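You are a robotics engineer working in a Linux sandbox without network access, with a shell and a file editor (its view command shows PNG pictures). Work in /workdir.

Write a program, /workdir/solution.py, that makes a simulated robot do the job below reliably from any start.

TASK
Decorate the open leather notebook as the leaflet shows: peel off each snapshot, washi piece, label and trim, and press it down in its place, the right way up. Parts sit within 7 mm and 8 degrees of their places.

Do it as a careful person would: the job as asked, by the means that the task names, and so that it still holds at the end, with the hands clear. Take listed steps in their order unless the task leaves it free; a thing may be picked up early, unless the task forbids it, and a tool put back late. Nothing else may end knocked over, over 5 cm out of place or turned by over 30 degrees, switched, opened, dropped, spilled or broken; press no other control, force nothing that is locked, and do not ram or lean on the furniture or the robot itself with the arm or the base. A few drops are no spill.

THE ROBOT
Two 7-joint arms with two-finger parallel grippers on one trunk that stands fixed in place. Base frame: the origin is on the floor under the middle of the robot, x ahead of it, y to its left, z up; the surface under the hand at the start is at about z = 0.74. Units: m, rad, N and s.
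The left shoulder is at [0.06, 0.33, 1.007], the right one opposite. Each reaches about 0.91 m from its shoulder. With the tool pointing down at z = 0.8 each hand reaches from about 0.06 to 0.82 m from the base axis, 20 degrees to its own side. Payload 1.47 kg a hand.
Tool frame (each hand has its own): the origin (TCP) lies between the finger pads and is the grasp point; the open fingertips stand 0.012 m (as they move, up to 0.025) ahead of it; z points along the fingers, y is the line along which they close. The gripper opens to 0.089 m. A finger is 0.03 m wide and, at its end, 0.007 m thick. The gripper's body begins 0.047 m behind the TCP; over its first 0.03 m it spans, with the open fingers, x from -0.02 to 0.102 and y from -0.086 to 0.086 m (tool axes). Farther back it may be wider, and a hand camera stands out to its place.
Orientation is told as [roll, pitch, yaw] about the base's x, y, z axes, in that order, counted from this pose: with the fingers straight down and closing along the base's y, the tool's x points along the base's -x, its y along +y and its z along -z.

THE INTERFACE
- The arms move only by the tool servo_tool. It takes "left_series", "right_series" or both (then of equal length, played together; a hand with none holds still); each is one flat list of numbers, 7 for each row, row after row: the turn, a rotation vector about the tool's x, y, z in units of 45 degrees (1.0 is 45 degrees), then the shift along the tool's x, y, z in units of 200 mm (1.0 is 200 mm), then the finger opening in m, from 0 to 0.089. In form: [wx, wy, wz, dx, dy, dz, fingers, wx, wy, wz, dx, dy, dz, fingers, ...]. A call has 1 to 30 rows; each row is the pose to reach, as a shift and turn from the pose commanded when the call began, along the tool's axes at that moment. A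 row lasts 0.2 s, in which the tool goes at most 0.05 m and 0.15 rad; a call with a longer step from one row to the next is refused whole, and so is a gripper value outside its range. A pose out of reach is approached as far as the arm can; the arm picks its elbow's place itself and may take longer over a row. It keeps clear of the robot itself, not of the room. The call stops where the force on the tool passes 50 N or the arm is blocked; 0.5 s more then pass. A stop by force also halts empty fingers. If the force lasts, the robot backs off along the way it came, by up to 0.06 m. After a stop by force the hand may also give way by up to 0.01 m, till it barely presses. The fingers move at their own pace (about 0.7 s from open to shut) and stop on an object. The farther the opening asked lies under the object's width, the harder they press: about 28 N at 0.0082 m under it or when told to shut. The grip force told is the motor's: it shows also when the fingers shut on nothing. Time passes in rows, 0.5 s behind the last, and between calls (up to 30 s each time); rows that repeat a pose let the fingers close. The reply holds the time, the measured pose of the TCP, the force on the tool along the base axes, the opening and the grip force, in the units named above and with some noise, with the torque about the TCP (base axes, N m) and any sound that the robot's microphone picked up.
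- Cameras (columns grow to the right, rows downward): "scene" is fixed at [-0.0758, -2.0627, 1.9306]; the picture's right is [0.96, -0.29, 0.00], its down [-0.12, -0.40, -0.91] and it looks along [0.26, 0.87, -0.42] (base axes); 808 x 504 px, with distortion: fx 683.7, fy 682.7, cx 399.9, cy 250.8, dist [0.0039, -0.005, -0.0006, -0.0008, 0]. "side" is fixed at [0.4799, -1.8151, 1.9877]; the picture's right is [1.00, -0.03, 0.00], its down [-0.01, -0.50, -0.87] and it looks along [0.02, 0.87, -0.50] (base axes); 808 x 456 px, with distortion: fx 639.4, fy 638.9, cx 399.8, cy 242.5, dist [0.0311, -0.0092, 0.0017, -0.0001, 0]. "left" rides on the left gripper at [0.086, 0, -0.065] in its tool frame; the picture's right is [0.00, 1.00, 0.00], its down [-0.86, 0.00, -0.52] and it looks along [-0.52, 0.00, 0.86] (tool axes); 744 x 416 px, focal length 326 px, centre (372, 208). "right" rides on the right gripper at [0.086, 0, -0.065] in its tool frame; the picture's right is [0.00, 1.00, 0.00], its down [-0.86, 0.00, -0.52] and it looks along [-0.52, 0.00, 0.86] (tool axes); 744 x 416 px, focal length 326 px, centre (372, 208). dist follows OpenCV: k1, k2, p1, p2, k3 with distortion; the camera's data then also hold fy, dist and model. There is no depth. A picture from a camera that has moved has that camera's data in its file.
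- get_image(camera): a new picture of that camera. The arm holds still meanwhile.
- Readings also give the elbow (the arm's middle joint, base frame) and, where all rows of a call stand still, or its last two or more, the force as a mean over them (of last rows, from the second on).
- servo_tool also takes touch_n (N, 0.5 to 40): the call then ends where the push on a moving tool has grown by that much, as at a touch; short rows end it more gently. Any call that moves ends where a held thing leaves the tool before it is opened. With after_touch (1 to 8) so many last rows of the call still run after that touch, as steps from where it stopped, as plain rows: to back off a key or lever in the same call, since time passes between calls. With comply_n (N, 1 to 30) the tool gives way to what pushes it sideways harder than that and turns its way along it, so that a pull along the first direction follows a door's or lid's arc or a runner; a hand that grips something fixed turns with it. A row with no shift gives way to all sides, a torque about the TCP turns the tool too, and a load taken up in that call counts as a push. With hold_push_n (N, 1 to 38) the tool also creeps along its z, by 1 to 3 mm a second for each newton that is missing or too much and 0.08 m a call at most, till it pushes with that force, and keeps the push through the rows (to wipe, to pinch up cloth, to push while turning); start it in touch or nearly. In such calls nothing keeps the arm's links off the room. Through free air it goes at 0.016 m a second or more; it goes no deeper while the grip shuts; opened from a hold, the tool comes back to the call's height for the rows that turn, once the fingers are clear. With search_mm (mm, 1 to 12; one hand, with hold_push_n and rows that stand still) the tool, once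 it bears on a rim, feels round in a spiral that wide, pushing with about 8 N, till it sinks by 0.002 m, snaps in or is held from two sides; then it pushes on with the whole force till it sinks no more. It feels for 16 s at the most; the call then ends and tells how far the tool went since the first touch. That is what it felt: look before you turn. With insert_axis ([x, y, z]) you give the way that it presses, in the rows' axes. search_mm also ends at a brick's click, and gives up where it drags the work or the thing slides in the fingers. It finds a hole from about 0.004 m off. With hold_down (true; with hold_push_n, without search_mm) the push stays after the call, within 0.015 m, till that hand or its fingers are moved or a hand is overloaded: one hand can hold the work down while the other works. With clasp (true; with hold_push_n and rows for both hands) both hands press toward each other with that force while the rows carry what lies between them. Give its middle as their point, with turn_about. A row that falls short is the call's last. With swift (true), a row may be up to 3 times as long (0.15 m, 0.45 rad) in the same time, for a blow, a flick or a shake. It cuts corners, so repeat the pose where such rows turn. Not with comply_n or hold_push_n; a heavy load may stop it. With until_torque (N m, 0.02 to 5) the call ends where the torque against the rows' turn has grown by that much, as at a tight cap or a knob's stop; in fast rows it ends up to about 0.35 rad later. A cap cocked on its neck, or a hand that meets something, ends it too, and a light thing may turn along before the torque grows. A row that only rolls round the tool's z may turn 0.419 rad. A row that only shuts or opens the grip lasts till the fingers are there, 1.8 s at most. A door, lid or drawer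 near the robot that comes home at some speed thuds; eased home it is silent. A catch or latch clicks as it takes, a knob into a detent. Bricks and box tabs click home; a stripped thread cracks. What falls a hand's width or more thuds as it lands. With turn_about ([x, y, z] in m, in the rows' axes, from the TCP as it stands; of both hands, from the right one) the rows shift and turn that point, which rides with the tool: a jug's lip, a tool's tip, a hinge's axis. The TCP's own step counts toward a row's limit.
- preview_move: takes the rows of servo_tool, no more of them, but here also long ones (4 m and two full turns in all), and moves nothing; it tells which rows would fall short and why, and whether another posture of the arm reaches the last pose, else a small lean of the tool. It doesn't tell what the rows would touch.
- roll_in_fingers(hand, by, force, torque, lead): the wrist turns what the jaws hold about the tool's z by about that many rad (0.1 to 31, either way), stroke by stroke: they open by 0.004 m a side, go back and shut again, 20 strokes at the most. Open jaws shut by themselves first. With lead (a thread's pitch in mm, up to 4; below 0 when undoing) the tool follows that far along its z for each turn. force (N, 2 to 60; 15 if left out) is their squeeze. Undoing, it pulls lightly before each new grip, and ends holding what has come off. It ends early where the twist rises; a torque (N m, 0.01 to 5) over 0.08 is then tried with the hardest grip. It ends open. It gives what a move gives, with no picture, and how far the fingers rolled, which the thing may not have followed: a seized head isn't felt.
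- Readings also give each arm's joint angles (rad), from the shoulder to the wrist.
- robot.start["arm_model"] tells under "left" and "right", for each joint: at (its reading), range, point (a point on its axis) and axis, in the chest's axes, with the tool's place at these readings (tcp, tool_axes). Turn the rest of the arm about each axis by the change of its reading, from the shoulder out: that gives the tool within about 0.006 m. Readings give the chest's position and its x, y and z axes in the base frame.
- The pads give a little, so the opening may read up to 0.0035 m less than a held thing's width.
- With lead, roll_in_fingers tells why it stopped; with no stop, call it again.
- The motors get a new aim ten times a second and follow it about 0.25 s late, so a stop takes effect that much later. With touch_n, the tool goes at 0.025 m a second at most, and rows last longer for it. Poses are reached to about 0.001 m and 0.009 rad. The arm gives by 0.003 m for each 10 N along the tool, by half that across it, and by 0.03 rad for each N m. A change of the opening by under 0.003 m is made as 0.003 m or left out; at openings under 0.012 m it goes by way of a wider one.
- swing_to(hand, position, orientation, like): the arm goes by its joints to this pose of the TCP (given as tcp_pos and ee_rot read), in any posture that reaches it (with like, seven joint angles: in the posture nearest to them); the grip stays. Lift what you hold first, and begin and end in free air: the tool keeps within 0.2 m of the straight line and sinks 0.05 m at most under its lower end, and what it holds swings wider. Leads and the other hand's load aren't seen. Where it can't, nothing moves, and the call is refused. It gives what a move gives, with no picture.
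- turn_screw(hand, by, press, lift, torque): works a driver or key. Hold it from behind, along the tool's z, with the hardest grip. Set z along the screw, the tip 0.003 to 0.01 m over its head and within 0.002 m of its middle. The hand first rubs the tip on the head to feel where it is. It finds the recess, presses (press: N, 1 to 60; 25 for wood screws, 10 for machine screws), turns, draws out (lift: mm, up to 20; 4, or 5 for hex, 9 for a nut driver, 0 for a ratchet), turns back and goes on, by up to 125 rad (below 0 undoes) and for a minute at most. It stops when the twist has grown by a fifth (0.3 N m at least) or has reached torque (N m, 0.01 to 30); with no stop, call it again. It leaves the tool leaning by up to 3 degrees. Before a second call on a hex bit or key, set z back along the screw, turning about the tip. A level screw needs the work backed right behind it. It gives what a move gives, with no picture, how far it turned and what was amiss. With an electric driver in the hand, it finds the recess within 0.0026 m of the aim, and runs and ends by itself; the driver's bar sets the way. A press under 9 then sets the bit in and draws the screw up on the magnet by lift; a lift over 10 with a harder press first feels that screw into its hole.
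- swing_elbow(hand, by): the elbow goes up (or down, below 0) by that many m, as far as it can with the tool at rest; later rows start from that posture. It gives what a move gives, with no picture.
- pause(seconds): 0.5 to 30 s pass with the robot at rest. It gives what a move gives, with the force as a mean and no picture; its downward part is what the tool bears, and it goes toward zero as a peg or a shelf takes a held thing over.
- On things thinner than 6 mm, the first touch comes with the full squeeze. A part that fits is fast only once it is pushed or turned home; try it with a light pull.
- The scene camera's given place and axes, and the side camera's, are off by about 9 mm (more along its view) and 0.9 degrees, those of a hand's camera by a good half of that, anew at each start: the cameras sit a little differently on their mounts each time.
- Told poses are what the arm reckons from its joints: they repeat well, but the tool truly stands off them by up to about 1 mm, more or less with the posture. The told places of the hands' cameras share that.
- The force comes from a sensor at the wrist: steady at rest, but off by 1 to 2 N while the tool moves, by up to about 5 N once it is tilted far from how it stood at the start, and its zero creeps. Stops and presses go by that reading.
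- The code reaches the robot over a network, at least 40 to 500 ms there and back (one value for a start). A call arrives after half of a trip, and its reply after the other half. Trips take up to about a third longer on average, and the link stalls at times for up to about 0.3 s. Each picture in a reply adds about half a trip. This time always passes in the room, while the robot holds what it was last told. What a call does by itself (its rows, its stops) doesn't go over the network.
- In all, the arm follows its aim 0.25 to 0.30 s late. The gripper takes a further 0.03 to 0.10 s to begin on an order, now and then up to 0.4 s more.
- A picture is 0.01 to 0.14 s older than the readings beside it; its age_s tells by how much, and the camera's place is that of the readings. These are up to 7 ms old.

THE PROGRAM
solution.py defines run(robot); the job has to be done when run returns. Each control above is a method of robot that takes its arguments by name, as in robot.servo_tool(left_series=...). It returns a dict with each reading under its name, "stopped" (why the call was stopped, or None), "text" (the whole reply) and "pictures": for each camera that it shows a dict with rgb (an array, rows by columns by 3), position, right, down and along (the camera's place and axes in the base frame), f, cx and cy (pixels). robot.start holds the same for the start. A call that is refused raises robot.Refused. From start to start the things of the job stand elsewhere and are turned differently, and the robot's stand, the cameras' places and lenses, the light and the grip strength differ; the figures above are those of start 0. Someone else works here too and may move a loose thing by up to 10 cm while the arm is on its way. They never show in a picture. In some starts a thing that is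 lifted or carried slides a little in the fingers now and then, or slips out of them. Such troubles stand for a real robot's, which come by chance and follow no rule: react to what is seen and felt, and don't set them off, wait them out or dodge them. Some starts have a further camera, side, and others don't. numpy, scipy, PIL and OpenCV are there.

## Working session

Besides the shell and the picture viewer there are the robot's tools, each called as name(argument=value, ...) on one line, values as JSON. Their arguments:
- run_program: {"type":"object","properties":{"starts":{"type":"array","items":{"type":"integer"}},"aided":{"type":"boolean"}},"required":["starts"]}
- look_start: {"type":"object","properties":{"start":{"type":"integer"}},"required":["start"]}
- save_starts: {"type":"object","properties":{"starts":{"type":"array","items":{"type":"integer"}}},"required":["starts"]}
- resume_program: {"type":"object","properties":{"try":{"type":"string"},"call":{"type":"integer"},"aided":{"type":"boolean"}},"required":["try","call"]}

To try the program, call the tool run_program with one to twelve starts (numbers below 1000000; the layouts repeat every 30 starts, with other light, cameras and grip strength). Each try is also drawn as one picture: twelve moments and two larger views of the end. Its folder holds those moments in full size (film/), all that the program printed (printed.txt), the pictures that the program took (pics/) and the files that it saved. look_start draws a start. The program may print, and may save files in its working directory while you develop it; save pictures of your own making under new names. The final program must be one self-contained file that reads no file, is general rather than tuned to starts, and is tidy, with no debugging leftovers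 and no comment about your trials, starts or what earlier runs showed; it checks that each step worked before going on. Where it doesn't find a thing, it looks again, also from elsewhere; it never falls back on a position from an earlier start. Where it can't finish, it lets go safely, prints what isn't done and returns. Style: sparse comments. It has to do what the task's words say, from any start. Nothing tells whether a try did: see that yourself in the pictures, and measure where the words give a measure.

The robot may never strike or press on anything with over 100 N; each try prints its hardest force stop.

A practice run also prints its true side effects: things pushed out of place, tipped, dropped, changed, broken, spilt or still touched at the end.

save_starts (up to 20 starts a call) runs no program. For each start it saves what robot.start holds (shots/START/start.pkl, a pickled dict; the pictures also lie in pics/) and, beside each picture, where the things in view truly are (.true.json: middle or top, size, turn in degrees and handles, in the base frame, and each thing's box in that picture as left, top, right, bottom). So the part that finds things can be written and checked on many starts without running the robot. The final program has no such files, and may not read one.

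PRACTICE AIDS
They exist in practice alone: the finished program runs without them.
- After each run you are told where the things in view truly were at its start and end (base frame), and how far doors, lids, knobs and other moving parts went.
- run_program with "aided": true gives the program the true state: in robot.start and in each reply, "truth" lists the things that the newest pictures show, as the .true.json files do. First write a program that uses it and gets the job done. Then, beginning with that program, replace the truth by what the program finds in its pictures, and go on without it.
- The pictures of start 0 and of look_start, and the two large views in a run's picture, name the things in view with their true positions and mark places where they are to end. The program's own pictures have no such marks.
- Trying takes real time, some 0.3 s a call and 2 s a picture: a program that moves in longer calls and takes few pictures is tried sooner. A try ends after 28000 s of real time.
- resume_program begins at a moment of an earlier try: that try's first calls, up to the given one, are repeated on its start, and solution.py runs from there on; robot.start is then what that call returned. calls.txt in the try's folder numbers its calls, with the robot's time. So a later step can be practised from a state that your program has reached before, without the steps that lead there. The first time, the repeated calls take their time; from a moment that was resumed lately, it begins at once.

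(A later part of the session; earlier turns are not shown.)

```bash
cd /workdir && cat src/f_job.py
```

```text
# ---------------------------------------------------------------- the job

WORKSPACE = Frame(np.array([0.50, 0.0, 0.755]), 0.0)
SURVEY_SPOTS = [(0.40, 0.20), (0.33, 0.28), (0.48, 0.20)]
ELBOW_ROOM = 0.38      # to the left of the notebook's middle; blinds and a wall stand beyond
PRESS = 19.0


def over(frame, grasp, height, width=0.0, dip=90):
    return tips_at(frame.at(z=height), frame.yaw + grasp.yaw, (90 - dip) * grasp.side, width)


def view(frame, grasp):
    return over(frame, grasp, 0.09, 0.06, 80)


def press_spots(part, frame):
    if part.shape != "paper":
        return [frame.moved(z=TRIM)]
    side = part.width / 2 - 15 * MM
    rows = [side, -side] if side > 3 * MM else [0]
    return [frame.moved(x * part.length / 3, y) for k, x in enumerate([0, 1, -1]) for y in rows[::(-1) ** k]]


def taking_route(part, grasp, frame):
    if part.shape != "paper":
        return [view(frame, grasp), over(frame, grasp, 0), over(frame, grasp, 0.1)]
    sheet = Sheet(part, frame, grasp)
    scoop, hanging = sheet.scoop(grasp.pick), sheet.unroll(grasp.pick)[0]
    return [view(frame, grasp), scoop[0].shifted(0.03 * UP), scoop[2], hanging, hanging.shifted(0.06 * UP)]


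def laying_route(part, grasp, frame, width=0.0):
    if part.shape != "paper":
        return [over(frame, grasp, height, width) for height in (0.1, 0)]
    sheet = Sheet(part, frame, grasp)
    hanging, *_, flat = sheet.unroll(grasp.lay)
    return [sheet.unroll(78)[0].shifted(0.085 * UP), hanging, flat, sheet.pin(0)[0]]


def pressing_route(part, grasp, frame):
    return [view(frame, grasp), *(over(spot, grasp, 0) for spot in press_spots(part, frame))]


class Job:
    def __init__(self, robot):
        self.robot = robot
        self.hands = [Hand(robot, "left"), Hand(robot, "right")]
        self.book = WORKSPACE
        self.shelved, self.portraits, self.tried = {}, {}, []
        self.depth = 8 * MM

    def target(self, part):
        return self.book.moved(part.x, part.y, yaw=part.turn)

    def sits(self, part, frame, shift=7 * MM, degrees=8):
        target = self.target(part)
        return np.linalg.norm(target.local(frame.origin)) <= shift and abs(frame.yaw - target.yaw) <= degrees

    def make_room(self, hand):
        for other in self.hands:
            if other is not hand:
                other.park()

    # ------------------------------------------------------------ looking

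    def look(self, hand):
        data = self.robot.get_image(camera=hand.name)["pictures"][hand.name]
        return Picture(hand, data, float(hand.read("grip_width")))

    def overlook(self, hands, x, y, spread):
        """Pictures from high up, with the hands to both sides of a spot."""
        for hand in hands:
            spot = np.array([x, y + spread * hand.sign, self.book.origin[2] + 0.39])
            hand.begin([Pose(spot, 0.0, 0.0, 0.0, hand.pose.width)], within=0.1)
        return [self.look(hand) for hand in hands]

    def spot_book(self, pictures):
        guess = Frame(np.r_[WORKSPACE.origin[:2], self.book.origin[2]], 0.0)
        match = max((search([picture], BOOK_OUTLINE, guess, (0.22, 0.32), around(36, 3), 4 * MM, bright=True, in_sight=0.9)
                     for picture in pictures), key=lambda m: m.score)
        if match.score > BOOK_SEEN:
            self.book = match.frame
        return match.score > BOOK_SEEN

    def find_book(self, hands):
        if not any(self.spot_book(self.overlook(hands, x, 0, spread)) for x, spread in SURVEY_SPOTS):
            raise Trouble("the notebook is not to be seen")

    def view_shelves(self, count):
        self.find_book(self.hands)
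        return self.overlook(self.hands, *self.book.at(-0.10 - 0.03 * count)[:2], 0.25 + 0.03 * count)

    def rough_book(self, picture, reach):
        return search([picture], BOOK_OUTLINE, self.book, reach, around(4, 1), 1.5 * MM, bright=True).frame

    def track_book(self, picture):
        """Follows the notebook, which lies loose. Returns whether it showed where it was expected."""
        match = fit_pages([picture], [self.book])
        if match.score < RIM_SEEN or np.linalg.norm(match.frame.origin - self.book.origin) > 1.5 * MM:
            match = max(match, fit_pages([picture], [self.rough_book(picture, 0.015)]), key=lambda m: m.score)
        if match.score >= RIM_SEEN:
            self.book = match.frame
        return match.score >= RIM_SEEN

    def hover(self, part, grasp, route, *details):
        """Begins a route over the part's place, and looks where the notebook lies now."""
        for _ in range(3):
            grasp.hand.begin(route(part, grasp, self.target(part), *details))
            picture = self.look(grasp.hand)
            if self.track_book(picture):
                return picture
            self.find_book([grasp.hand])
        raise Trouble("the notebook is not where it was seen")

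    def touch_page(self, hand):
        hand.begin([tips_at(self.book.at(0, 0.03 * hand.sign, z), 90 * hand.sign) for z in (0.12, 0)])
        hand.move(hand.pose.shifted(-0.08 * UP))
        if not hand.feel(0.08, 3, 4 * MM):
            raise Trouble("the page is not to be felt")
        hand.move(hand.pose.shifted(5 * MM * UP))
        hand.feel(0.012, 4)
        self.book = Frame(np.r_[self.book.origin[:2], hand.tip_height()], self.book.yaw)
        hand.rise(hand.pose.tcp[2] + 0.08)

    def calibrate(self, overview):
        """Learns how the camera sits on its mount, from views of the notebook all round."""
        hand, pictures = overview.hand, [overview]
        for yaw, lean in [(90, 20), (90, -20), (180, 0), (270, 20), (270, -20)]:
            for back in (0.0, 0.04, 0.08):
                pose = tips_at(self.book.at(-back, back * hand.sign / 2), self.book.yaw + yaw * hand.sign, lean, 0.089)
                pose = pose.shifted(0.02 * pose.axes[:, 0] - 0.11 * pose.axes[:, 2])
                if hand.arm.best_posture([pose])[1] > 0.3:
                    hand.begin([pose], within=0.03)
                    pictures.append(self.look(hand))
                    break
        match = fit_pages(pictures, [self.rough_book(picture, 0.025) for picture in pictures], calibrate=True)
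        if len(pictures) < 3 or match.score < 3 * RIM_SEEN * len(pictures):
            raise Trouble(f"the {hand.name} camera's views of the notebook do not agree")
        self.book = match.frame

    def prepare(self, count):
        overviews = self.view_shelves(count)
        for overview in overviews:
            arm = overview.hand.arm
            arm.elbow_room = max(arm.elbow_room, self.book.origin[1] + ELBOW_ROOM)
            self.make_room(overview.hand)
            if overview is overviews[0]:
                self.touch_page(overview.hand)
                self.spot_book(overviews)
            self.calibrate(overview)
        self.shelved = sort_out(overviews, self.book, PLAN)
        return True

    def find(self, part, count):
        """Roughly where the part lies: on a shelf, or else near its place."""
        if count or part not in self.shelved:
            overviews = self.view_shelves(count)
            self.shelved = sort_out(overviews, self.book, PLAN[PLAN.index(part):])
        return self.shelved.get(part, self.target(part))

    # ------------------------------------------------------------ choosing a grasp

    def grasps(self, part, routes):
        """The ways to take a part that leave the arm some ease, the best first."""
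        ways = [(0, 0, 90, 90), (180, 0, 90, 90)]
        if part.shape == "paper":
            ways = [(180 + 90 * side, side, *dips) for side in (1, -1) for dips in DIPS]
        merits = {}
        for grasp in (Grasp(hand, *way) for hand in self.hands for way in ways):
            ease = np.array([min(grasp.hand.arm.best_posture(route)[1], 0.7) for route in routes(grasp)])
            if ease.min() > -0.25:
                merits[grasp] = np.log(ease + 0.3).sum() - grasp.pick / 15 - self.tried.count((part, grasp))
        return sorted(merits, key=merits.get, reverse=True)

    def choose(self, part, source):
        """Returns a grasp, with its hand where it can look at the part."""
        def routes(grasp):
            target = self.target(part)
            return [taking_route(part, grasp, source), laying_route(part, grasp, target), pressing_route(part, grasp, target)]

        for grasp in self.grasps(part, routes):
            route = routes(grasp)[0]
            self.make_room(grasp.hand)
            grasp.hand.begin(route)
            if grasp.hand.reaches(route):
                self.tried.append((part, grasp))
                return grasp
        raise Trouble("it is out of reach")

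    # ------------------------------------------------------------ paper parts

    def peel(self, part, grasp, source):
        hand, sheet = grasp.hand, Sheet(part, source, grasp)
        start, *scoop = sheet.scoop(grasp.pick)
        hand.move(start.shifted(0.03 * UP))
        hand.move(start, step=0.015, within=1.5 * MM)
        unloaded = hand.read("force")
        hand.play(*scoop)
        hand.play(hand.pose.shifted(source.at(1.5 * MM, 0, 5 * MM) - source.origin), step=3 * MM)
        for degrees in (3, 4, 5, 7):
            if np.linalg.norm(hand.read("force") - unloaded) > 1.8:
                hand.wiggle(degrees)
        flat, *lifting = sheet.unroll(grasp.pick)[::-1]
        hand.play(*(pose.shifted(hand.pose.tcp - flat.tcp) for pose in lifting), step=6 * MM)
        hand.rise(self.book.origin[2] + 0.14 + part.length)

    def lay(self, part, grasp):
        hand = grasp.hand
        hand.check_hold()
        self.hover(part, grasp, laying_route)
        hand.check_hold()
        aim, flat = self.target(part), self.portraits[part].copy()
        flat[:len(flat) // 3 + 7] = 0
        for last in (False, False, True):
            sheet = Sheet(part, aim, grasp)
            way = sheet.unroll(grasp.lay)
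            hand.move(way[0].shifted(0.01 * UP), step=0.02, within=2 * MM)
            hand.play(*way, step=6 * MM)
            picture = self.look(hand)
            self.track_book(picture)
            frame = recognise(picture, flat, self.target(part))
            if last or frame is None or self.sits(part, frame, 2.5 * MM, 3):
                break
            hand.play(*way[-2::-1], way[0].shifted(0.01 * UP), step=6 * MM)
            aim = self.target(part).moved(*frame.local(aim.origin), yaw=aim.yaw - frame.yaw)
        self.release(hand, sheet, grasp.lay)

    def release(self, hand, sheet, dip):
        """Pins the part before letting go, or the springy flap would push it away."""
        hand.let_slip(*sheet.stand_up(dip))
        unloaded = hand.read("force")[2]
        for depth in 0.6 * self.depth + np.arange(3) * 4 * MM:
            hand.let_slip(*sheet.pin(depth))
            if hand.tip_height() < self.book.origin[2] + 1.5 * MM or hand.read("force")[2] - unloaded > PRESS:
                break
        hand.let_slip(*sheet.spread(0.5 * self.depth))
        hand.play(hand.pose.shifted(0.02 * UP), step=7 * MM)
        hand.resync()

    # ------------------------------------------------------------ trims

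    def move_trim(self, part, grasp, source):
        hand = grasp.hand
        hand.move(over(source, grasp, 0.012, part.width + 0.014), within=1.5 * MM)
        hand.play(over(source, grasp, 1.2 * MM, part.width + 0.014), step=4 * MM)
        hand.play(*(hand.pose._replace(width=part.width - squeeze) for squeeze in (2 * MM, 8 * MM)))
        hand.play(hand.pose.shifted(5 * MM * UP))
        hand.rise(self.book.origin[2] + 0.14)
        hand.check_hold()
        shut = hand.pose.width
        self.hover(part, grasp, laying_route, shut)
        target = self.target(part)
        hand.move(over(target, grasp, 0.012, shut), within=1.5 * MM)
        hand.check_hold()
        hand.let_slip(over(target, grasp, 1.2 * MM, shut))
        hand.play(hand.pose._replace(width=part.width + 8 * MM))
        hand.move(hand.pose.shifted(0.012 * UP), step=5 * MM)
        return self.inspect(part, grasp)

    # ------------------------------------------------------------ every part

    def inspect(self, part, grasp):
        picture = self.hover(part, grasp, pressing_route)
        if part in self.portraits:
            frame = recognise(picture, self.portraits[part], self.target(part))
        else:
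            frame = pinpoint(picture, part, self.target(part))
        if frame is None:
            raise Trouble("it does not show at its place")
        return frame

    def press(self, part, grasp, frame):
        hand, spots = grasp.hand, press_spots(part, frame)
        hand.move(over(spots[0], grasp, 0.012), within=2 * MM)
        unloaded, last = hand.read("force")[2], spots[0]
        for spot in spots:
            for _ in range(3):
                hand.play(*[over(last, grasp, 6 * MM)] * 2, over(spot, grasp, 6 * MM), *[over(spot, grasp, -self.depth)] * 3,
                          step=0.012)
                force, last = hand.read("force")[2] - unloaded, spot
                self.depth = np.clip(self.depth + (PRESS - force) * 0.3 * MM, 3 * MM, 14 * MM)
                if force > 0.7 * PRESS:
                    break
            else:
                raise Trouble("it could not be pressed down firmly")
        hand.move(hand.pose.shifted(0.025 * UP))

    def stick(self, part, guess):
        grasp, paper = self.choose(part, guess), part.shape == "paper"
        if not paper or guess.origin[2] > self.book.origin[2] + 0.02:
            picture = self.look(grasp.hand)
            frame = pinpoint(picture, part, guess)
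            if frame is None:
                raise Trouble("it is not where it was seen")
            if paper:
                self.portraits[part] = portray(picture, part, frame)
                self.peel(part, grasp, frame)
                self.lay(part, grasp)
        if paper:
            frame = self.inspect(part, grasp)
        for _ in range(3):
            if not paper and not self.sits(part, frame, 3 * MM, 4.5):
                frame = self.move_trim(part, grasp, frame)
        self.press(part, grasp, frame)
        return self.sits(part, self.inspect(part, grasp))

    def let_go(self):
        """Sets down what a hand may still hold, and draws the hands back."""
        for hand in self.hands:
            try:
                hand.resync()
                if hand.pose.tcp[2] < 1.25:
                    if hand.holds():
                        hand.feel(hand.pose.tcp[2] - self.book.origin[2], 3, 8 * MM)
                    hand.play(hand.pose._replace(width=min(float(hand.read("grip_width")) + 0.03, 0.089)))
                    hand.move(hand.pose.shifted(-0.03 * hand.pose.axes[:, 2]), step=0.01, within=0.03)
                    hand.rise(CLEAR)
            except (Trouble, self.robot.Refused) as trouble:
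                print(f"Drawing back: {trouble}")

    def attempt(self, name, step, tries):
        for count in range(tries):
            try:
                return step(count)
            except (Trouble, self.robot.Refused) as trouble:
                print(f"{name}: {trouble}")
                self.let_go()
        return False


def run(robot):
    job = Job(robot)
    left = [part.name for part in PLAN]
    if job.attempt("Getting ready", job.prepare, 2):
        left = [part.name for part in PLAN
                if not job.attempt(part.name, lambda count: job.stick(part, job.find(part, count)), 3)]
    for hand in job.hands:
        job.attempt("Parking", lambda _: hand.park(), 2)
    print(f"Not done: {', '.join(left)}" if left else "All parts are pressed down in their places.")
```

```bash
cd /workdir && cat src/c_parts.py src/d_eyes.py src/e_sheet.py
```

```text
# ---------------------------------------------------------------- the kit and the leaflet's plan

TRIM = 5 * MM          # thickness of the trims
SHELF_HALF = (32.5 * MM, 135 * MM)
SHELVES = [(x * MM, y * MM, z * MM) for x, z in [(-78.5, 34), (72.5, 66)] for y in (280, -280)]

Part = namedtuple("Part", "name shape colour length width x y turn")
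PLAN = [Part(name, shape, colour, *(v * MM for v in figures), turned) for name, shape, colour, *figures, turned in [
    ("snow snapshot", "paper", (160, 168, 175), 76, 58, -23.7, -67.8, 0),
    ("sunset snapshot", "paper", (135, 88, 82), 56, 78, 67.1, -55.0, 0),
    ("meadow snapshot", "paper", (135, 160, 130), 56, 78, -41.3, 55.4, 0),
    ("lake snapshot", "paper", (65, 72, 92), 80, 60, 57.4, 62.4, 0),
    ("teal washi", "paper", (183, 188, 184), 80, 16, 26.8, -54.7, -90),
    ("beige washi", "paper", (196, 175, 125), 80, 16, 2.4, 58.3, -90),
    ("blue washi", "paper", (70, 78, 125), 80, 16, 58.1, 16.9, 0),
    ("red washi", "paper", (210, 125, 115), 80, 16, -71.5, -59.8, -90),
    ("pink label", "paper", (215, 145, 168), 50, 18, -93.2, -72.8, -90),
    ("yellow label", "paper", (215, 165, 50), 50, 18, -86.1, 73.2, -90),
    ("wax seal", "disc", (160, 60, 62), 25, 25, -86.4, 25.7, 0),
    ("gold star", "star", (205, 165, 65), 26, 27, -43.4, -19.6, 0),
    ("purple heart", "heart", (155, 110, 178), 23, 26, -4.4, -19.5, 0),
    ("mint button", "disc", (115, 185, 168), 22, 22, -91.6, -24.3, 0),
]]


def overhang(part):
    """How far a part stands out over the front of its shelf."""
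    return 22 * MM if part.shape == "paper" else 4 * MM


# ---------------------------------------------------------------- seeing

class Outline(namedtuple("Outline", "points normals")):
    """Points along level edges, with the outward normal at each."""

    @classmethod
    def round(cls, corners, spacing, z=0.0):
        corners = np.c_[corners, np.full(len(corners), z)]
        points, normals = [], []
        for a, b in zip(corners, np.roll(corners, -1, 0)):
            length = np.linalg.norm(b - a)
            count = max(1, round(length / spacing))
            points += [a + (b - a) * (k + 0.5) / count for k in range(count)]
            normals += [np.cross(b - a, UP) / length] * count
        return cls(np.array(points), np.array(normals))

    @classmethod
    def box(cls, x0, x1, y0, y1, spacing, z=0.0):
        return cls.round([(x0, y0), (x1, y0), (x1, y1), (x0, y1)], spacing, z)

    @classmethod
    def join(cls, outlines):
        return cls(*(np.concatenate(column) for column in zip(*outlines)))


class Picture:
    def __init__(self, hand, data, opening):
        self.hand, self.f, self.centre = hand, data["f"], np.array([data["cx"], data["cy"]])
        self.told = np.array(data["position"]), np.array([data["right"], data["down"], data["along"]]).T
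        self.rgb = data["rgb"].astype(np.float32)
        fingers = np.zeros(self.rgb.shape[:2], np.uint8)
        for side in (1, -1):
            for section in FINGER:
                corners = [(x, side * (opening / 2 + y), tip_ahead(opening) + z) for x, y, z in section]
                pixels = self.pixels((np.array(corners) - CAMERA_PLACE) @ CAMERA_AXES, hand.mount)
                cv2.fillConvexPoly(fingers, cv2.convexHull(pixels.astype(np.int32)), 1)
        self.rgb[fingers > 0] = np.nan

    def pixels(self, told_points, mount):
        local = (told_points - mount[:3]) @ Rotation.from_rotvec(mount[3:]).as_matrix()
        return self.centre + self.f * local[..., :2] / np.maximum(local[..., 2:], 0.01)

    def project(self, points):
        return self.pixels((points - self.told[0]) @ self.told[1], self.hand.mount)

    def cast(self, pixels, height, mount):
        """Where the pixels' rays meet a level plane."""
        eye = self.told[0] + self.told[1] @ mount[:3]
        axes = self.told[1] @ Rotation.from_rotvec(mount[3:]).as_matrix()
        rays = np.c_[(pixels - self.centre) / self.f, np.ones(len(pixels))] @ axes.T
        return eye + rays * ((height - eye[2]) / rays[:, 2:])

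    def sample(self, points):
        """Colours at a grid of points; NaN where they are hidden or out of the picture."""
        pixels = (self.project(points) - 0.5).astype(np.float32)
        return cv2.remap(self.rgb, pixels, None, cv2.INTER_LINEAR, borderValue=(np.nan,) * 3)

    def plan(self, frame, half, pixel):
        x, y = np.mgrid[-half[0]:half[0] + 1, -half[1]:half[1] + 1] * pixel
        return self.sample(frame.origin + np.stack([x, y, 0 * x], -1) @ turn("z", frame.yaw).T)

    def edges(self, outline, frame, reach):
        """The pixels of the steepest fall in brightness across the outline, and the points they belong to."""
        points, normals = frame.origin + outline.points @ turn("z", frame.yaw).T, outline.normals @ turn("z", frame.yaw).T
        stretch = np.linalg.norm(self.project(points + MM * normals) - self.project(points), axis=1) / MM
        offsets = np.arange(-reach - 2, reach + 2.1, 0.5) / stretch[:, None]
        tone = self.sample(points[:, None] + offsets[..., None] * normals[:, None]).mean(-1)
        fall = gaussian_filter1d(-np.gradient(tone, axis=1), 1.2, axis=1)
        rows, at = np.arange(len(points)), 2 + np.argmax(np.nan_to_num(fall[:, 2:-2]), axis=1)
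        before, peak, after = (fall[rows, at + k] for k in (-1, 0, 1))
        good = np.isfinite(fall).all(1) & (peak > 0.04 * tone[rows, at]) & (peak > before) & (peak > after)
        shift = 0.25 * (before - after)[good] / (before - 2 * peak + after)[good] / stretch[good]
        found = points[good] + (offsets[rows, at][good] + shift)[:, None] * normals[good]
        return self.project(found), Outline(outline.points[good], outline.normals[good] * stretch[good, None])


Match = namedtuple("Match", "frame score")
FINE = 0.5 * MM        # pixel of a close look
SEEN = 0.25            # least scores of what is really there: a part's outline, its print, the notebook
PRINT_SEEN = 0.42
BOOK_SEEN = 0.44
RIM_SEEN = 15          # least count of rim points that fit, each way
BOOK_OUTLINE = Outline.box(-0.105, 0.105, -0.110, 0.110, 0.01)
PAGE_RIMS = Outline.join([Outline.box(-0.1056, 0.105, y0, y1, 3 * MM) for y0, y1 in [(-0.110, -0.0002), (0.0002, 0.110)]])
SHELF_OUTLINE = Outline.join([Outline.box(x - SHELF_HALF[0], x + SHELF_HALF[0], y - SHELF_HALF[1], y + SHELF_HALF[1], 0.025, z)
                              for x, y, z in SHELVES])


def outline_of(part):
    if part.shape == "paper":
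        return Outline.box(-part.length / 2, part.length / 2, -part.width / 2, part.width / 2, 4 * MM)
    t = np.linspace(0, 2 * np.pi, 10 if part.shape == "star" else 30, endpoint=False)
    corners = np.c_[np.cos(t), np.sin(t)]
    if part.shape == "star":
        corners[1::2] *= 0.5
    if part.shape == "heart":
        corners = np.c_[13 * np.cos(t) - 5 * np.cos(2 * t) - 2 * np.cos(3 * t) - np.cos(4 * t), np.sin(t) ** 3]
    corners = ((corners - corners.min(0)) / np.ptp(corners, axis=0) - 0.5) * (part.length, part.width)
    return Outline.round(corners, 3 * MM, TRIM)


def around(degrees, step):
    return np.arange(-degrees, degrees + step / 2, step)


def contrast(inner, outer, bright):
    step = (inner - outer) / (inner + outer + 30)
    step = step.mean(-1) if bright else np.sqrt((step ** 2).mean(-1))
    return step / (np.abs(step) + 0.15)


def unlikeness(seen, colour, slack=0.1):
    """How far two colours lie apart, with little weight on how bright they are."""
    ratio = np.log((seen + 20) / (np.array(colour) + 20))
    return 2 * np.maximum(ratio.std(-1) - slack, 0) + 0.15 * np.maximum(np.abs(ratio.mean(-1)) - 3 * slack, 0)


def search(pictures, outline, guess, reach, turns, pixel, colour=None, bright=False, in_sight=0.4):
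    """The level shift and turn from the guess at which the outline shows best in the pictures."""
    steps = np.ceil(np.ones(2) * reach / pixel).astype(int)
    rim = int(np.linalg.norm(outline.points[:, :2], axis=1).max() / pixel) + 4
    size, best = 2 * steps + 1, Match(guess, -np.inf)
    plans = {z: [picture.plan(guess.moved(z=z), steps + rim, pixel) for picture in pictures]
             for z in set(outline.points[:, 2])}
    tones = np.array(plans[outline.points[0, 2]]).mean(-1)
    white = np.percentile(np.r_[tones[tones > 0], 50], 90)

    def window(plan, cell):
        i, j = rim + np.round(cell[:2]).astype(int)
        return plan[i:i + size[0], j:j + size[1]]

    for yaw in turns:
        total, seen, inside = np.zeros(size), np.zeros(size), np.zeros((*size, 3))
        for z, point, normal in zip(outline.points[:, 2], *(column @ turn("z", yaw).T for column in outline)):
            for plan in plans[z]:
                value = contrast(*(window(plan, point / pixel + side * 1.4 * normal) for side in (-1, 1)), bright)
                visible = np.isfinite(value)
                total += np.where(visible, value, 0)
                seen += visible
                if colour:
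                    inside += np.nan_to_num(window(plan, 0.6 * point / pixel)) * visible[..., None]
        score = total / np.maximum(seen, in_sight * len(outline.points))
        if colour:
            score -= unlikeness(inside / np.maximum(seen, 1)[..., None] * 230 / white, colour)
        at = np.unravel_index(np.argmax(score), score.shape)
        if score[at] > best.score:
            best = Match(guess.moved(*(at - steps) * pixel, yaw=yaw), score[at])
    return best


def pinpoint(picture, part, guess):
    """The part's frame in a picture from close by, or None."""
    outline, turning = outline_of(part), part.shape != "disc"
    rough = search([picture], outline, guess, 16 * MM, around(10 * turning, 2), MM, part.colour)
    if rough.score > SEEN:
        return search([picture], outline, rough.frame, 2 * MM, around(2 * turning, 0.5), FINE).frame


def detail(plan):
    """The print without the shading, and where it is in sight."""
    tone, seen = np.nan_to_num(np.log(plan + 20)), np.isfinite(plan).astype(np.float32)
    fine, coarse = (cv2.GaussianBlur(tone, (0, 0), blur) / (cv2.GaussianBlur(seen, (0, 0), blur) + 1e-6) for blur in (1, 6))
    return (fine - coarse) * seen, seen


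def portray(picture, part, frame):
    """How a sheet will look on a pale page."""
    half = np.array([part.length, part.width]) / 2 / FINE
    white = np.nanpercentile(picture.plan(frame, (half + 16).astype(int), FINE).mean(-1), 95)
    sheet = picture.plan(frame, (half - 1).astype(int), FINE)
    return detail(np.pad(sheet, ((5, 5), (5, 5), (0, 0)), constant_values=0.85 * white))[0]


def recognise(picture, portrait, guess):
    """The frame at which a portrait shows in a picture from close by, or None."""
    steps, best = round(18 * MM / FINE), Match(None, PRINT_SEEN)
    for frame in (guess.moved(yaw=yaw) for yaw in around(16, 1)):
        plan, seen = detail(picture.plan(frame, np.array(portrait.shape[:2]) // 2 + steps, FINE))
        both, found, sought = (cv2.matchTemplate(a, b, cv2.TM_CCORR) for a, b in
                               [(plan, portrait), (plan ** 2, np.ones_like(portrait)), (seen, portrait ** 2)])
        score = both / np.sqrt(found.clip(1e-3) * sought.clip(max(sought[steps, steps], 1e-3)))
        at = np.unravel_index(np.argmax(score), score.shape)
        if score[at] > best.score:
            best = Match(frame.moved(*(np.array(at) - steps) * FINE), score[at])
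    return best.frame


def fit_pages(pictures, starts, calibrate=False):
    """Fits the notebook to the rims of its pages; to calibrate, also the camera's seat on its mount."""
    hand, book = pictures[0].hand, starts[0]
    spread = np.array([10, 10, 2, 0.5] + [2.5, 2.5, 2.5, 4.5, 4.5, 4.5] * calibrate)
    for reach in (4, 6, 4, 3) if calibrate else (4, 3):
        found = []
        for picture, start in zip(pictures, starts):
            # Where the notebook's side faces the camera, it hides the step in brightness.
            clear = ((start.local(picture.told[0]) - PAGE_RIMS.points) * PAGE_RIMS.normals).sum(1) < 0
            clear |= np.abs(PAGE_RIMS.points[:, 1]) < MM
            found.append(picture.edges(Outline(PAGE_RIMS.points[clear], PAGE_RIMS.normals[clear]), start, reach))

        def unpack(v):
            return book.moved(*v[:2] * MM, yaw=v[2]), v[4:] * MM if calibrate else hand.mount

        def misses(v):
            frame, mount = unpack(v)
            gaps = [((frame.local(picture.cast(pixels, frame.origin[2], mount)) - rim.points) * rim.normals).sum(1)
                    for picture, (pixels, rim) in zip(pictures, found)]
            return np.r_[0.7 * np.arcsinh((np.concatenate(gaps) - v[3]) / 0.7), v / spread]

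        solution = least_squares(misses, np.r_[np.zeros(4), hand.mount / MM][:len(spread)])
        book, hand.mount = unpack(solution.x)
        starts = [book] * len(pictures)
    normals = np.concatenate([rim.normals for _, rim in found])[np.abs(solution.fun[:-len(spread)]) < 0.8]
    return Match(book, np.count_nonzero(normals[:, :2], axis=0).min())


def shelf_items(pictures, shelf):
    """What lies on a white shelf: the middle of its front end, how far back it reaches, its width and its colour."""
    pixel, margin = 1.5 * MM, 3
    picture = min(pictures, key=lambda p: np.linalg.norm(p.told[0] - shelf.origin))
    plan = picture.plan(shelf, (round(SHELF_HALF[0] / pixel), round(SHELF_HALF[1] / pixel) - 2), pixel)[margin:] + 10
    # Towards the back, each part ends in a sharp step up to white; a shadow fades out.
    steps = (plan[3:] / plan[:-3]).max(-1) > 1.18
    runs, count = label(median_filter(steps.any(0), 3))
    for columns in (np.flatnonzero(runs == k + 1) for k in range(count)):
        back = int(np.percentile([np.flatnonzero(np.r_[True, column])[-1] for column in steps.T[columns]], 70))
        middle = plan[:, columns[len(columns) // 4:len(columns) - len(columns) // 4]]
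        colour = 240 * middle[:max(back - 2, 1)].mean((0, 1)) / np.nan_to_num(middle, nan=1).max(0).mean(0) - 10
        yield (shelf.moved(-SHELF_HALF[0], (columns.mean() - len(runs) // 2) * pixel),
               (back + margin - 1) * pixel, len(columns) * pixel, np.nan_to_num(colour))


def sort_out(pictures, book, parts):
    """The frames of those parts that lie on the shelves."""
    board = search(pictures, SHELF_OUTLINE, book, 0.12, around(21, 1.5), 4 * MM, bright=True).frame
    board = search(pictures, SHELF_OUTLINE, board, 6 * MM, around(1, 0.25), 1.5 * MM, bright=True).frame
    items = [item for shelf in SHELVES for item in shelf_items(pictures, board.moved(*shelf))]
    costs = np.zeros((len(parts), len(items)))
    for i, part in enumerate(parts):
        for j, (_, back, width, colour) in enumerate(items):
            costs[i, j] = (abs(back - part.length + overhang(part)) / 0.04 + abs(width - part.width) / 0.03 +
                           unlikeness(colour, part.colour, slack=0))
    return {parts[i]: items[j][0].moved(parts[i].length / 2 - overhang(parts[i]))
            for i, j in zip(*linear_sum_assignment(costs.clip(max=1.0))) if costs[i, j] < 1.0}


# ---------------------------------------------------------------- handling paper

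BITE = 9 * MM          # how far the lower finger goes under a tab
GRIP = 9.5 * MM        # how much of the tab then lies between the shut fingers
SLOT = 4 * MM          # an opening that holds a flap so lightly that it can slide
DIPS = [(50, 68), (56, 68), (62, 74), (68, 74)]
UPRIGHT = 97

# yaw: of the tool, from the part; side: which finger is the lower one; pick, lay: the fingers' dip in degrees
Grasp = namedtuple("Grasp", "hand yaw side pick lay")


class Sheet:
    """Tool poses for a paper part at a frame. The third with the tab is a flap that folds up at a hinge."""

    def __init__(self, part, frame, grasp):
        self.flap = part.length / 3
        self.hinge = frame.moved(self.flap - part.length / 2)
        self.yaw, self.side = frame.yaw + grasp.yaw, grasp.side

    def pose(self, x, z, dip, width=0.0):
        return tips_at(self.hinge.at(x, 0, z), self.yaw, (90 - dip) * self.side, width, self.side)

    def under(self, raised, dip, width, bite=BITE, ahead=0.0):
        """The lower finger under the end of the flap, which is raised by so many degrees."""
        t, d = np.radians([raised, dip])
        return self.pose(ahead - self.flap * np.cos(t) + bite * np.cos(d), self.flap * np.sin(t) - bite * np.sin(d), dip, width)

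    def scoop(self, dip):
        """Raises the flap on one finger and shuts on it. The tab would jam if it had to slide up the pad,
        so the finger comes from deep below, and moves as for a part that lies a little farther off."""
        behind, ahead, d = 3 * MM, 1.5 * MM, np.radians(dip)
        deep = BITE + (behind + ahead) / np.cos(d)
        gap = 3 * MM + (deep * np.sin(d) + 1.5 * MM) / np.cos(d)
        way = [self.under(0, dip, gap, bite, -2 * behind) for bite in (-8 * MM, 4 * MM)]
        way += [self.under(0, dip, gap, deep, -behind)] * 2
        way += [self.under(raised, dip, gap, ahead=ahead) for raised in np.linspace(0, dip - 15, 6)]
        way += [self.under(dip - 5, dip, width) for width in [gap, *np.arange(gap, 0.012, -0.004)]]
        return way + [self.under(dip, dip, 0.0)._replace(width=width) for width in (0.012, 0.0, 0.0)]

    def unroll(self, dip):
        """From hanging with its far end on the surface to lying flat but for the flap."""
        d, rest, free = np.radians(dip), 2 * self.flap, self.flap - GRIP
        x0, z0, bow = rest * (1 - np.cos(d)), rest * np.sin(d), rest * d / 3
        return [self.pose(x - free * np.cos(d), z + free * np.sin(d), dip)
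                for x, z in [(x0, z0), (0.55 * x0, 0.85 * z0), (0.3 * bow * d, bow), (0, 0)]]

    def stand_up(self, dip):
        """Folds the flap upright, then eases the grip."""
        free = self.flap - GRIP
        way = [self.pose(-free * np.cos(d), free * np.sin(d), np.degrees(d)) for d in np.radians(np.linspace(dip, UPRIGHT, 4)[1:])]
        return way + [way[-1]._replace(width=SLOT)]

    def astride(self, z, width):
        """The fingers on both sides of the upright flap, the front one over the hinge."""
        return tips_at(self.hinge.at(z=z), self.yaw, (90 - UPRIGHT) * self.side, width, -self.side)

    def pin(self, depth):
        """The fingers slide down the flap and press on the part."""
        return [self.astride(-depth, 0.0)._replace(width=SLOT)] * 3

    def spread(self, depth):
        """The front finger stays while the other lets the flap down; the arm lags the fingers by a row."""
        widths = np.linspace(SLOT, self.flap + 6 * MM, 5)
        return [self.astride(-depth, ahead)._replace(width=width) for ahead, width in zip([*widths[1:], widths[-1]], widths)]
```

```bash
cd /workdir && cat exp/dbg.py tools/mk.sh tools/log.sh tools/ed.py tools/off.py; ls runs | tail -12; ls exp tools
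```

```text
# ======== practice wrapper
import time as _time
np.set_printoptions(precision=1,suppress=True,linewidth=200)
ELB=[0,0]; KNOWN={}; CUR=[None,None]
class Spy:
    def __init__(self,robot): self.r=robot; self.start=robot.start; self.Refused=robot.Refused; self.t=0; self.n=0; self.note(robot.start)
    def note(self,r):
        for t in r.get('truth',None) or []: KNOWN[t['name']]=t
        if 'time_s' in r: self.t=r['time_s']
        return r
    def __getattr__(self,k):
        def call(**a):
            self.n+=1; t0=self.t
            try: r=self.note(getattr(self.r,k)(**a))
            except self.Refused as e: print('    REFUSED',k,self.t,e); raise
            if r.get('stopped') and 'as was asked' not in r['stopped']: print('    STOP',self.t,r['stopped'])
            if k=='preview_move' and globals().get('SWINGS') and 'fall short' in r['text']: print('      pv',len(list(a.values())[0])//7,r['text'][r['text'].index('(')+1:][:70])
            if k=='swing_to' and globals().get('SWINGS'): print('      swing',a['hand'],round(r['time_s']-t0,1),np.array(r[a['hand']+'_joint angles']))
            if k in('servo_tool','swing_to'):
                for h in('left','right'):
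                    if h+'_elbow' in r and h=='left': ELB[0]=max(ELB[0],r[h+'_elbow'][1]); ELB[1]=max(ELB[1],r[h+'_joint angles'][3])
                    elif h+'_elbow' in r: ELB[1]=max(ELB[1],r[h+'_joint angles'][3])
            snd=[l for l in r['text'].split('\n') if 'sound' in l or 'heard' in l]
            if snd: print('    SOUND',self.t,snd)
            return r
        return call
def _true(key):
    for n,t in KNOWN.items():
        if key in n: return t
def _book():
    t=_true('notebook'); return t and Frame(np.array([*t['centre'][:2],0.753]),t['yaw']+90)
def _part(part):
    t=_true(part.name.split()[0])
    return t and Frame(np.array([*t['centre'][:2],t['foot_top_z'][0]]),t['yaw']+(0 if 'washi' in part.name or 'label' in part.name else 90))
def _diff(true,f): return '' if not true or not f else f'{true.local(f.origin)*1e3} {f.yaw-true.yaw:.1f}'
def _wrap(owner,name,after):
    old=getattr(owner,name) if owner else globals()[name]
    def new(*a,**k):
        r=old(*a,**k); after(r,*a,**k); return r
    setattr(owner,name,new) if owner else globals().__setitem__(name,new)
LAST=[]
def _s(r,*a,**k): LAST.append(r); del LAST[:-3]
_wrap(None,'search',_s)
FIT=[None]
def _f(r,*a,**k): FIT[0]=r
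_wrap(None,'fit_pages',_f)
def _T(job): return f'[{job.robot.t:.0f}s #{job.robot.n}]'
_wrap(Job,'spot_book',lambda r,j,p: print(_T(j),'spot_book',r,round(LAST[-1].score,2),_diff(_book(),j.book)))
_wrap(Job,'calibrate',lambda r,j,p: print(_T(j),'calibrated',p.hand.name,p.hand.mount*1e3,FIT[0].score,j.book.origin*1e3,_diff(_book(),j.book)))
_wrap(None,'sort_out',lambda r,pics,b,parts: print('  shelved',len(r),'of',len(parts),'missing',[p.name for p in parts if p not in r],'max err',max([np.linalg.norm(_part(p).origin-f.origin)*1e3 for p,f in r.items() if _part(p)]+[0])))
_wrap(Job,'track_book',lambda r,j,p: None if r and (not _book() or np.linalg.norm(_book().origin[:2]-j.book.origin[:2])<.003) else print('   ',_T(j),'book',r,FIT[0].score,j.book.origin[:2]*1e3,round(j.book.yaw,1),'err',_diff(_book(),j.book)))
_wrap(Job,'choose',lambda r,j,p,s: (CUR.__setitem__(0,p),CUR.__setitem__(1,j),print(_T(j),p.name,r.hand.name,*r[1:])))
def _p(r,pic,part,guess):
    sc=LAST[-2 if r else -1].score; j=CUR[1]
    on=r and r.origin[2]<j.book.origin[2]+.02
    print('   ',_T(j),'pinpoint',round(sc,2),'from guess',_diff(guess,r),'err',_diff(_part(part),r),('TRUE OFF '+_diff(_book().moved(part.x,part.y,yaw=part.turn),_part(part))) if on and _book() else '')
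_wrap(None,'pinpoint',_p)
def _r(r,pic,look,g):
    part=CUR[0]; j=CUR[1]; flat=not look[0].any()
    print('   ',_T(j),'flat' if flat else 'onpage',_diff(g,r) or 'NONE',*([] if flat or not _book() else ['TRUE OFF',_diff(_book().moved(part.x,part.y,yaw=part.turn),_part(part))]))
_wrap(None,'recognise',_r)
_play=Hand.play; FORCES=[]
def play(self,*p,**k):
    _play(self,*p,**k); FORCES.append(self.read('force').round(0))
Hand.play=play
def _forces(tag):
    def f(r,j,part,g,*a):
        print('   ',_T(j),tag,'w',round(g.hand.read('grip_width')*1e3,1),*(['q',g.hand.read('joint angles')] if tag=='peel' else []),' '.join('%d,%d,%d'%tuple(x) for x in FORCES if np.abs(x).max()>2.5 and (tag!='press' or not 14<x[2]<25))); FORCES.clear()
    return f
for _n in('peel','lay','press','move_trim'): _wrap(Job,_n,_forces(_n))
def _e(r,j,*a):
    if ELB[0]>j.hands[0].arm.elbow_room+.01 or ELB[1]>3.02: print('    ELBOW y %.3f (room %.3f) q4 %.2f'%(ELB[0],j.hands[0].arm.elbow_room,ELB[1]))
    ELB[:]=0,0
_wrap(Job,'stick',_e); _wrap(Job,'prepare',_e)
_wrap(Hand,'wiggle',lambda r,h,d: print('    wiggle',d,h.read('force')))
import pickle as _pickle, os as _os
_look=Job.look; SHOT=[0]
def look(self,hand):
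    p=_look(self,hand); p.meta=dict(told=p.told,f=p.f,centre=p.centre,rgb=np.nan_to_num(p.rgb).astype(np.uint8),nan=np.isnan(p.rgb[...,0]),mount=hand.mount,truth=dict(KNOWN),book=tuple(self.book),t=self.robot.t); return p
Job.look=look
def _keep(kind,pic,part,guess):
    SHOT[0]+=1; _pickle.dump(dict(pic.meta,kind=kind,part=part.name,guess=tuple(guess)),open(f'shot{SHOT[0]:03d}.pkl','wb'))
_wrap(None,'pinpoint',lambda r,pic,part,guess:_keep('pin',pic,part,guess))
_wrap(None,'recognise',lambda r,pic,look,guess:_keep('pin' if look[0].any() else 'flat',pic,CUR[0],guess))
def _stage(self,*p,**k):
    if globals().get('STAGES') and CUR[0] and self.read('tcp_pos')[2]<.80:
        self.robot.get_image(camera=self.name); t=_true(CUR[0].name.split()[0]); part=CUR[0]
        print('      stage',self.robot.t,'F',self.read('force'),'w',self.read('grip_width')*1e3,'tipz',round((self.read('tcp_pos')[2]-tip_ahead(self.read('grip_width'))*-self.pose.axes[2,2]-.753)*1e3,1),_diff(_book().moved(part.x,part.y,yaw=part.turn),_part(part)),t['tilt'],t['foot_top_z'],_book().origin[:2]*1e3)
_wrap(Hand,'play',lambda r,*a,**k:_stage(*a,**k))
_run=run
def run(robot):
    if 'RESUME' in globals():
        robot.start=dict(_pickle.load(open('/workdir/shots/0/start.pkl','rb')),**robot.servo_tool(**{RESUME['hand']+'_series':[0,0,0,0,0,0,RESUME['width']]}))
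        def prepare(self,count):
            self.book=Frame(np.array([*RESUME['book'],.753]),0.)
            for h in self.hands:
                h.mount=np.array(RESUME[h.name])*1e-3; h.resync(); h.arm.elbow_room=max(h.arm.elbow_room,self.book.origin[1]+ELBOW_ROOM)
            xy=dict(lake=(58,297),meadow=(46,192),sunset=(46,-192),snow=(56,-297),yellow=(45,382),pink=(45,-382),beige=(-92,215),teal=(-92,165),red=(-92,-165),blue=(-92,-215),wax=(-103,290),gold=(-102,360),purple=(-103,-290),mint=(-103,-360))
            self.shelved={p:self.book.moved(*np.array(xy[p.name.split()[0]])*1e-3,.066 if xy[p.name.split()[0]][0]>0 else .034) for p in PLAN}
            return True
        Job.prepare=prepare
    if 'ONLY' in globals(): PLAN[:]=[p for k in ONLY for p in PLAN if p.name.split()[0]==k]
    if globals().get('NOPRESS'): Job.press=lambda *a:None
    spy=Spy(robot); _run(spy); print('END',spy.t,spy.n,_time.process_time(),'book',CUR[1] and (CUR[1].book.origin*1e3,round(CUR[1].book.yaw,1)))
#!/bin/bash
cd /workdir; cat src/a_head.py src/b_hand.py src/c_parts.py src/d_eyes.py src/e_sheet.py src/f_job.py > solution.py
if [ "$1" = dbg ]; then cat exp/dbg.py >> solution.py; [ -n "$2" ] && echo "ONLY='$2'.split()" >> solution.py; fi
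python3 -m py_compile solution.py && python3 -m pyflakes solution.py 2>/dev/null; wc -l solution.py
#!/bin/bash
grep -v "press w 0.0 $\|move_trim w [0-9.]* $" /workdir/runs/$1*/printed.txt | sed 's/  */ /g; s/\[ /[/g; s/ \]/]/g; s/from guess/g/' | awk -F'[[s]' -v a=${2:-0} -v b=${3:-9999} '{ if (match($0,/\[[0-9]+s #/)) t=substr($0,RSTART+1,RLENGTH-4)+0; if (t>=a && t<=b) print }' | cut -c1-190
def sub(f,a,b):
    s=open(f).read(); assert s.count(a)==1,(f,a,s.count(a)); open(f,'w').write(s.replace(a,b))
def between(f,a,z,b):
    s=open(f).read(); assert s.count(a)==1,(f,a,s.count(a)); i=s.index(a); j=s.index(z,i+1); open(f,'w').write(s[:i]+b+s[j:])
A,B,C,D,S,J=[f'/workdir/src/{n}.py' for n in('a_head','b_hand','c_parts','d_eyes','e_sheet','f_job')]
import json,glob,sys,re,types
exec(''.join(open(f'/workdir/src/{n}.py').read() for n in('a_head','b_hand','c_parts','d_eyes','e_sheet','f_job')))
np.set_printoptions(precision=2,suppress=True,linewidth=200)
def data(f):
    P=json.load(open(f[:-4]+'.json')); P['rgb']=cv2.imread(f)[...,::-1].copy(); return P
def fake(): return types.SimpleNamespace(mount=np.zeros(6))
def draw(pic,items,raw=None):
    im=np.nan_to_num(pic.rgb,nan=0).astype(np.uint8)[...,::-1].copy() if raw is None else raw[...,::-1].copy()
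    for pts,c in items:
        for u,v in pts:
            if abs(u)<2000 and abs(v)<2000: cv2.circle(im,(int((u-.5)*16),int((v-.5)*16)),12,c,-1,cv2.LINE_AA,4)
    return im
sys.path.insert(0,'/workdir/tools')
from mont import mont
060_start47
061_start47
062_start33
062_start34
062_start46
062_start81
063_start4
064_start1
065_start1
066_start9
067_start34
067_start81
exp:
c1.py
dbg.py
drift.py
e1.py
e10.py
e11.py
e12.py
e13.py
e14.py
e15.py
e16.py
e17.py
e18.py
e19.py
e2.py
e20.py
e21.py
e3.py
e4.py
e5.py
e6.py
e7.py
e8.py
e9.py
fb.py
feas.py
j1.py
j2.py
j3.py
j4.py
k1.py
k10.py
k11.py
k12.py
k13.py
k14.py
k15.py
k16.py
k2.py
k3.py
k4.py
k5.py
k6.py
k7.py
k8.py
k9.py
mani.py
p1.py
p2.py
plan.py
plan2.py
plan3.py
r39.py
steep.py
tab.py

tools:
base.py
ed.py
geo.py
kin.py
last.sh
log.sh
mk.sh
mont.py
more.py
more2.py
mounts.pkl
mounts2.pkl
mounts3.pkl
off.py
r52.pkl
r53.pkl
score.py
shots.py
sim.py
tips.py
truth.py
```

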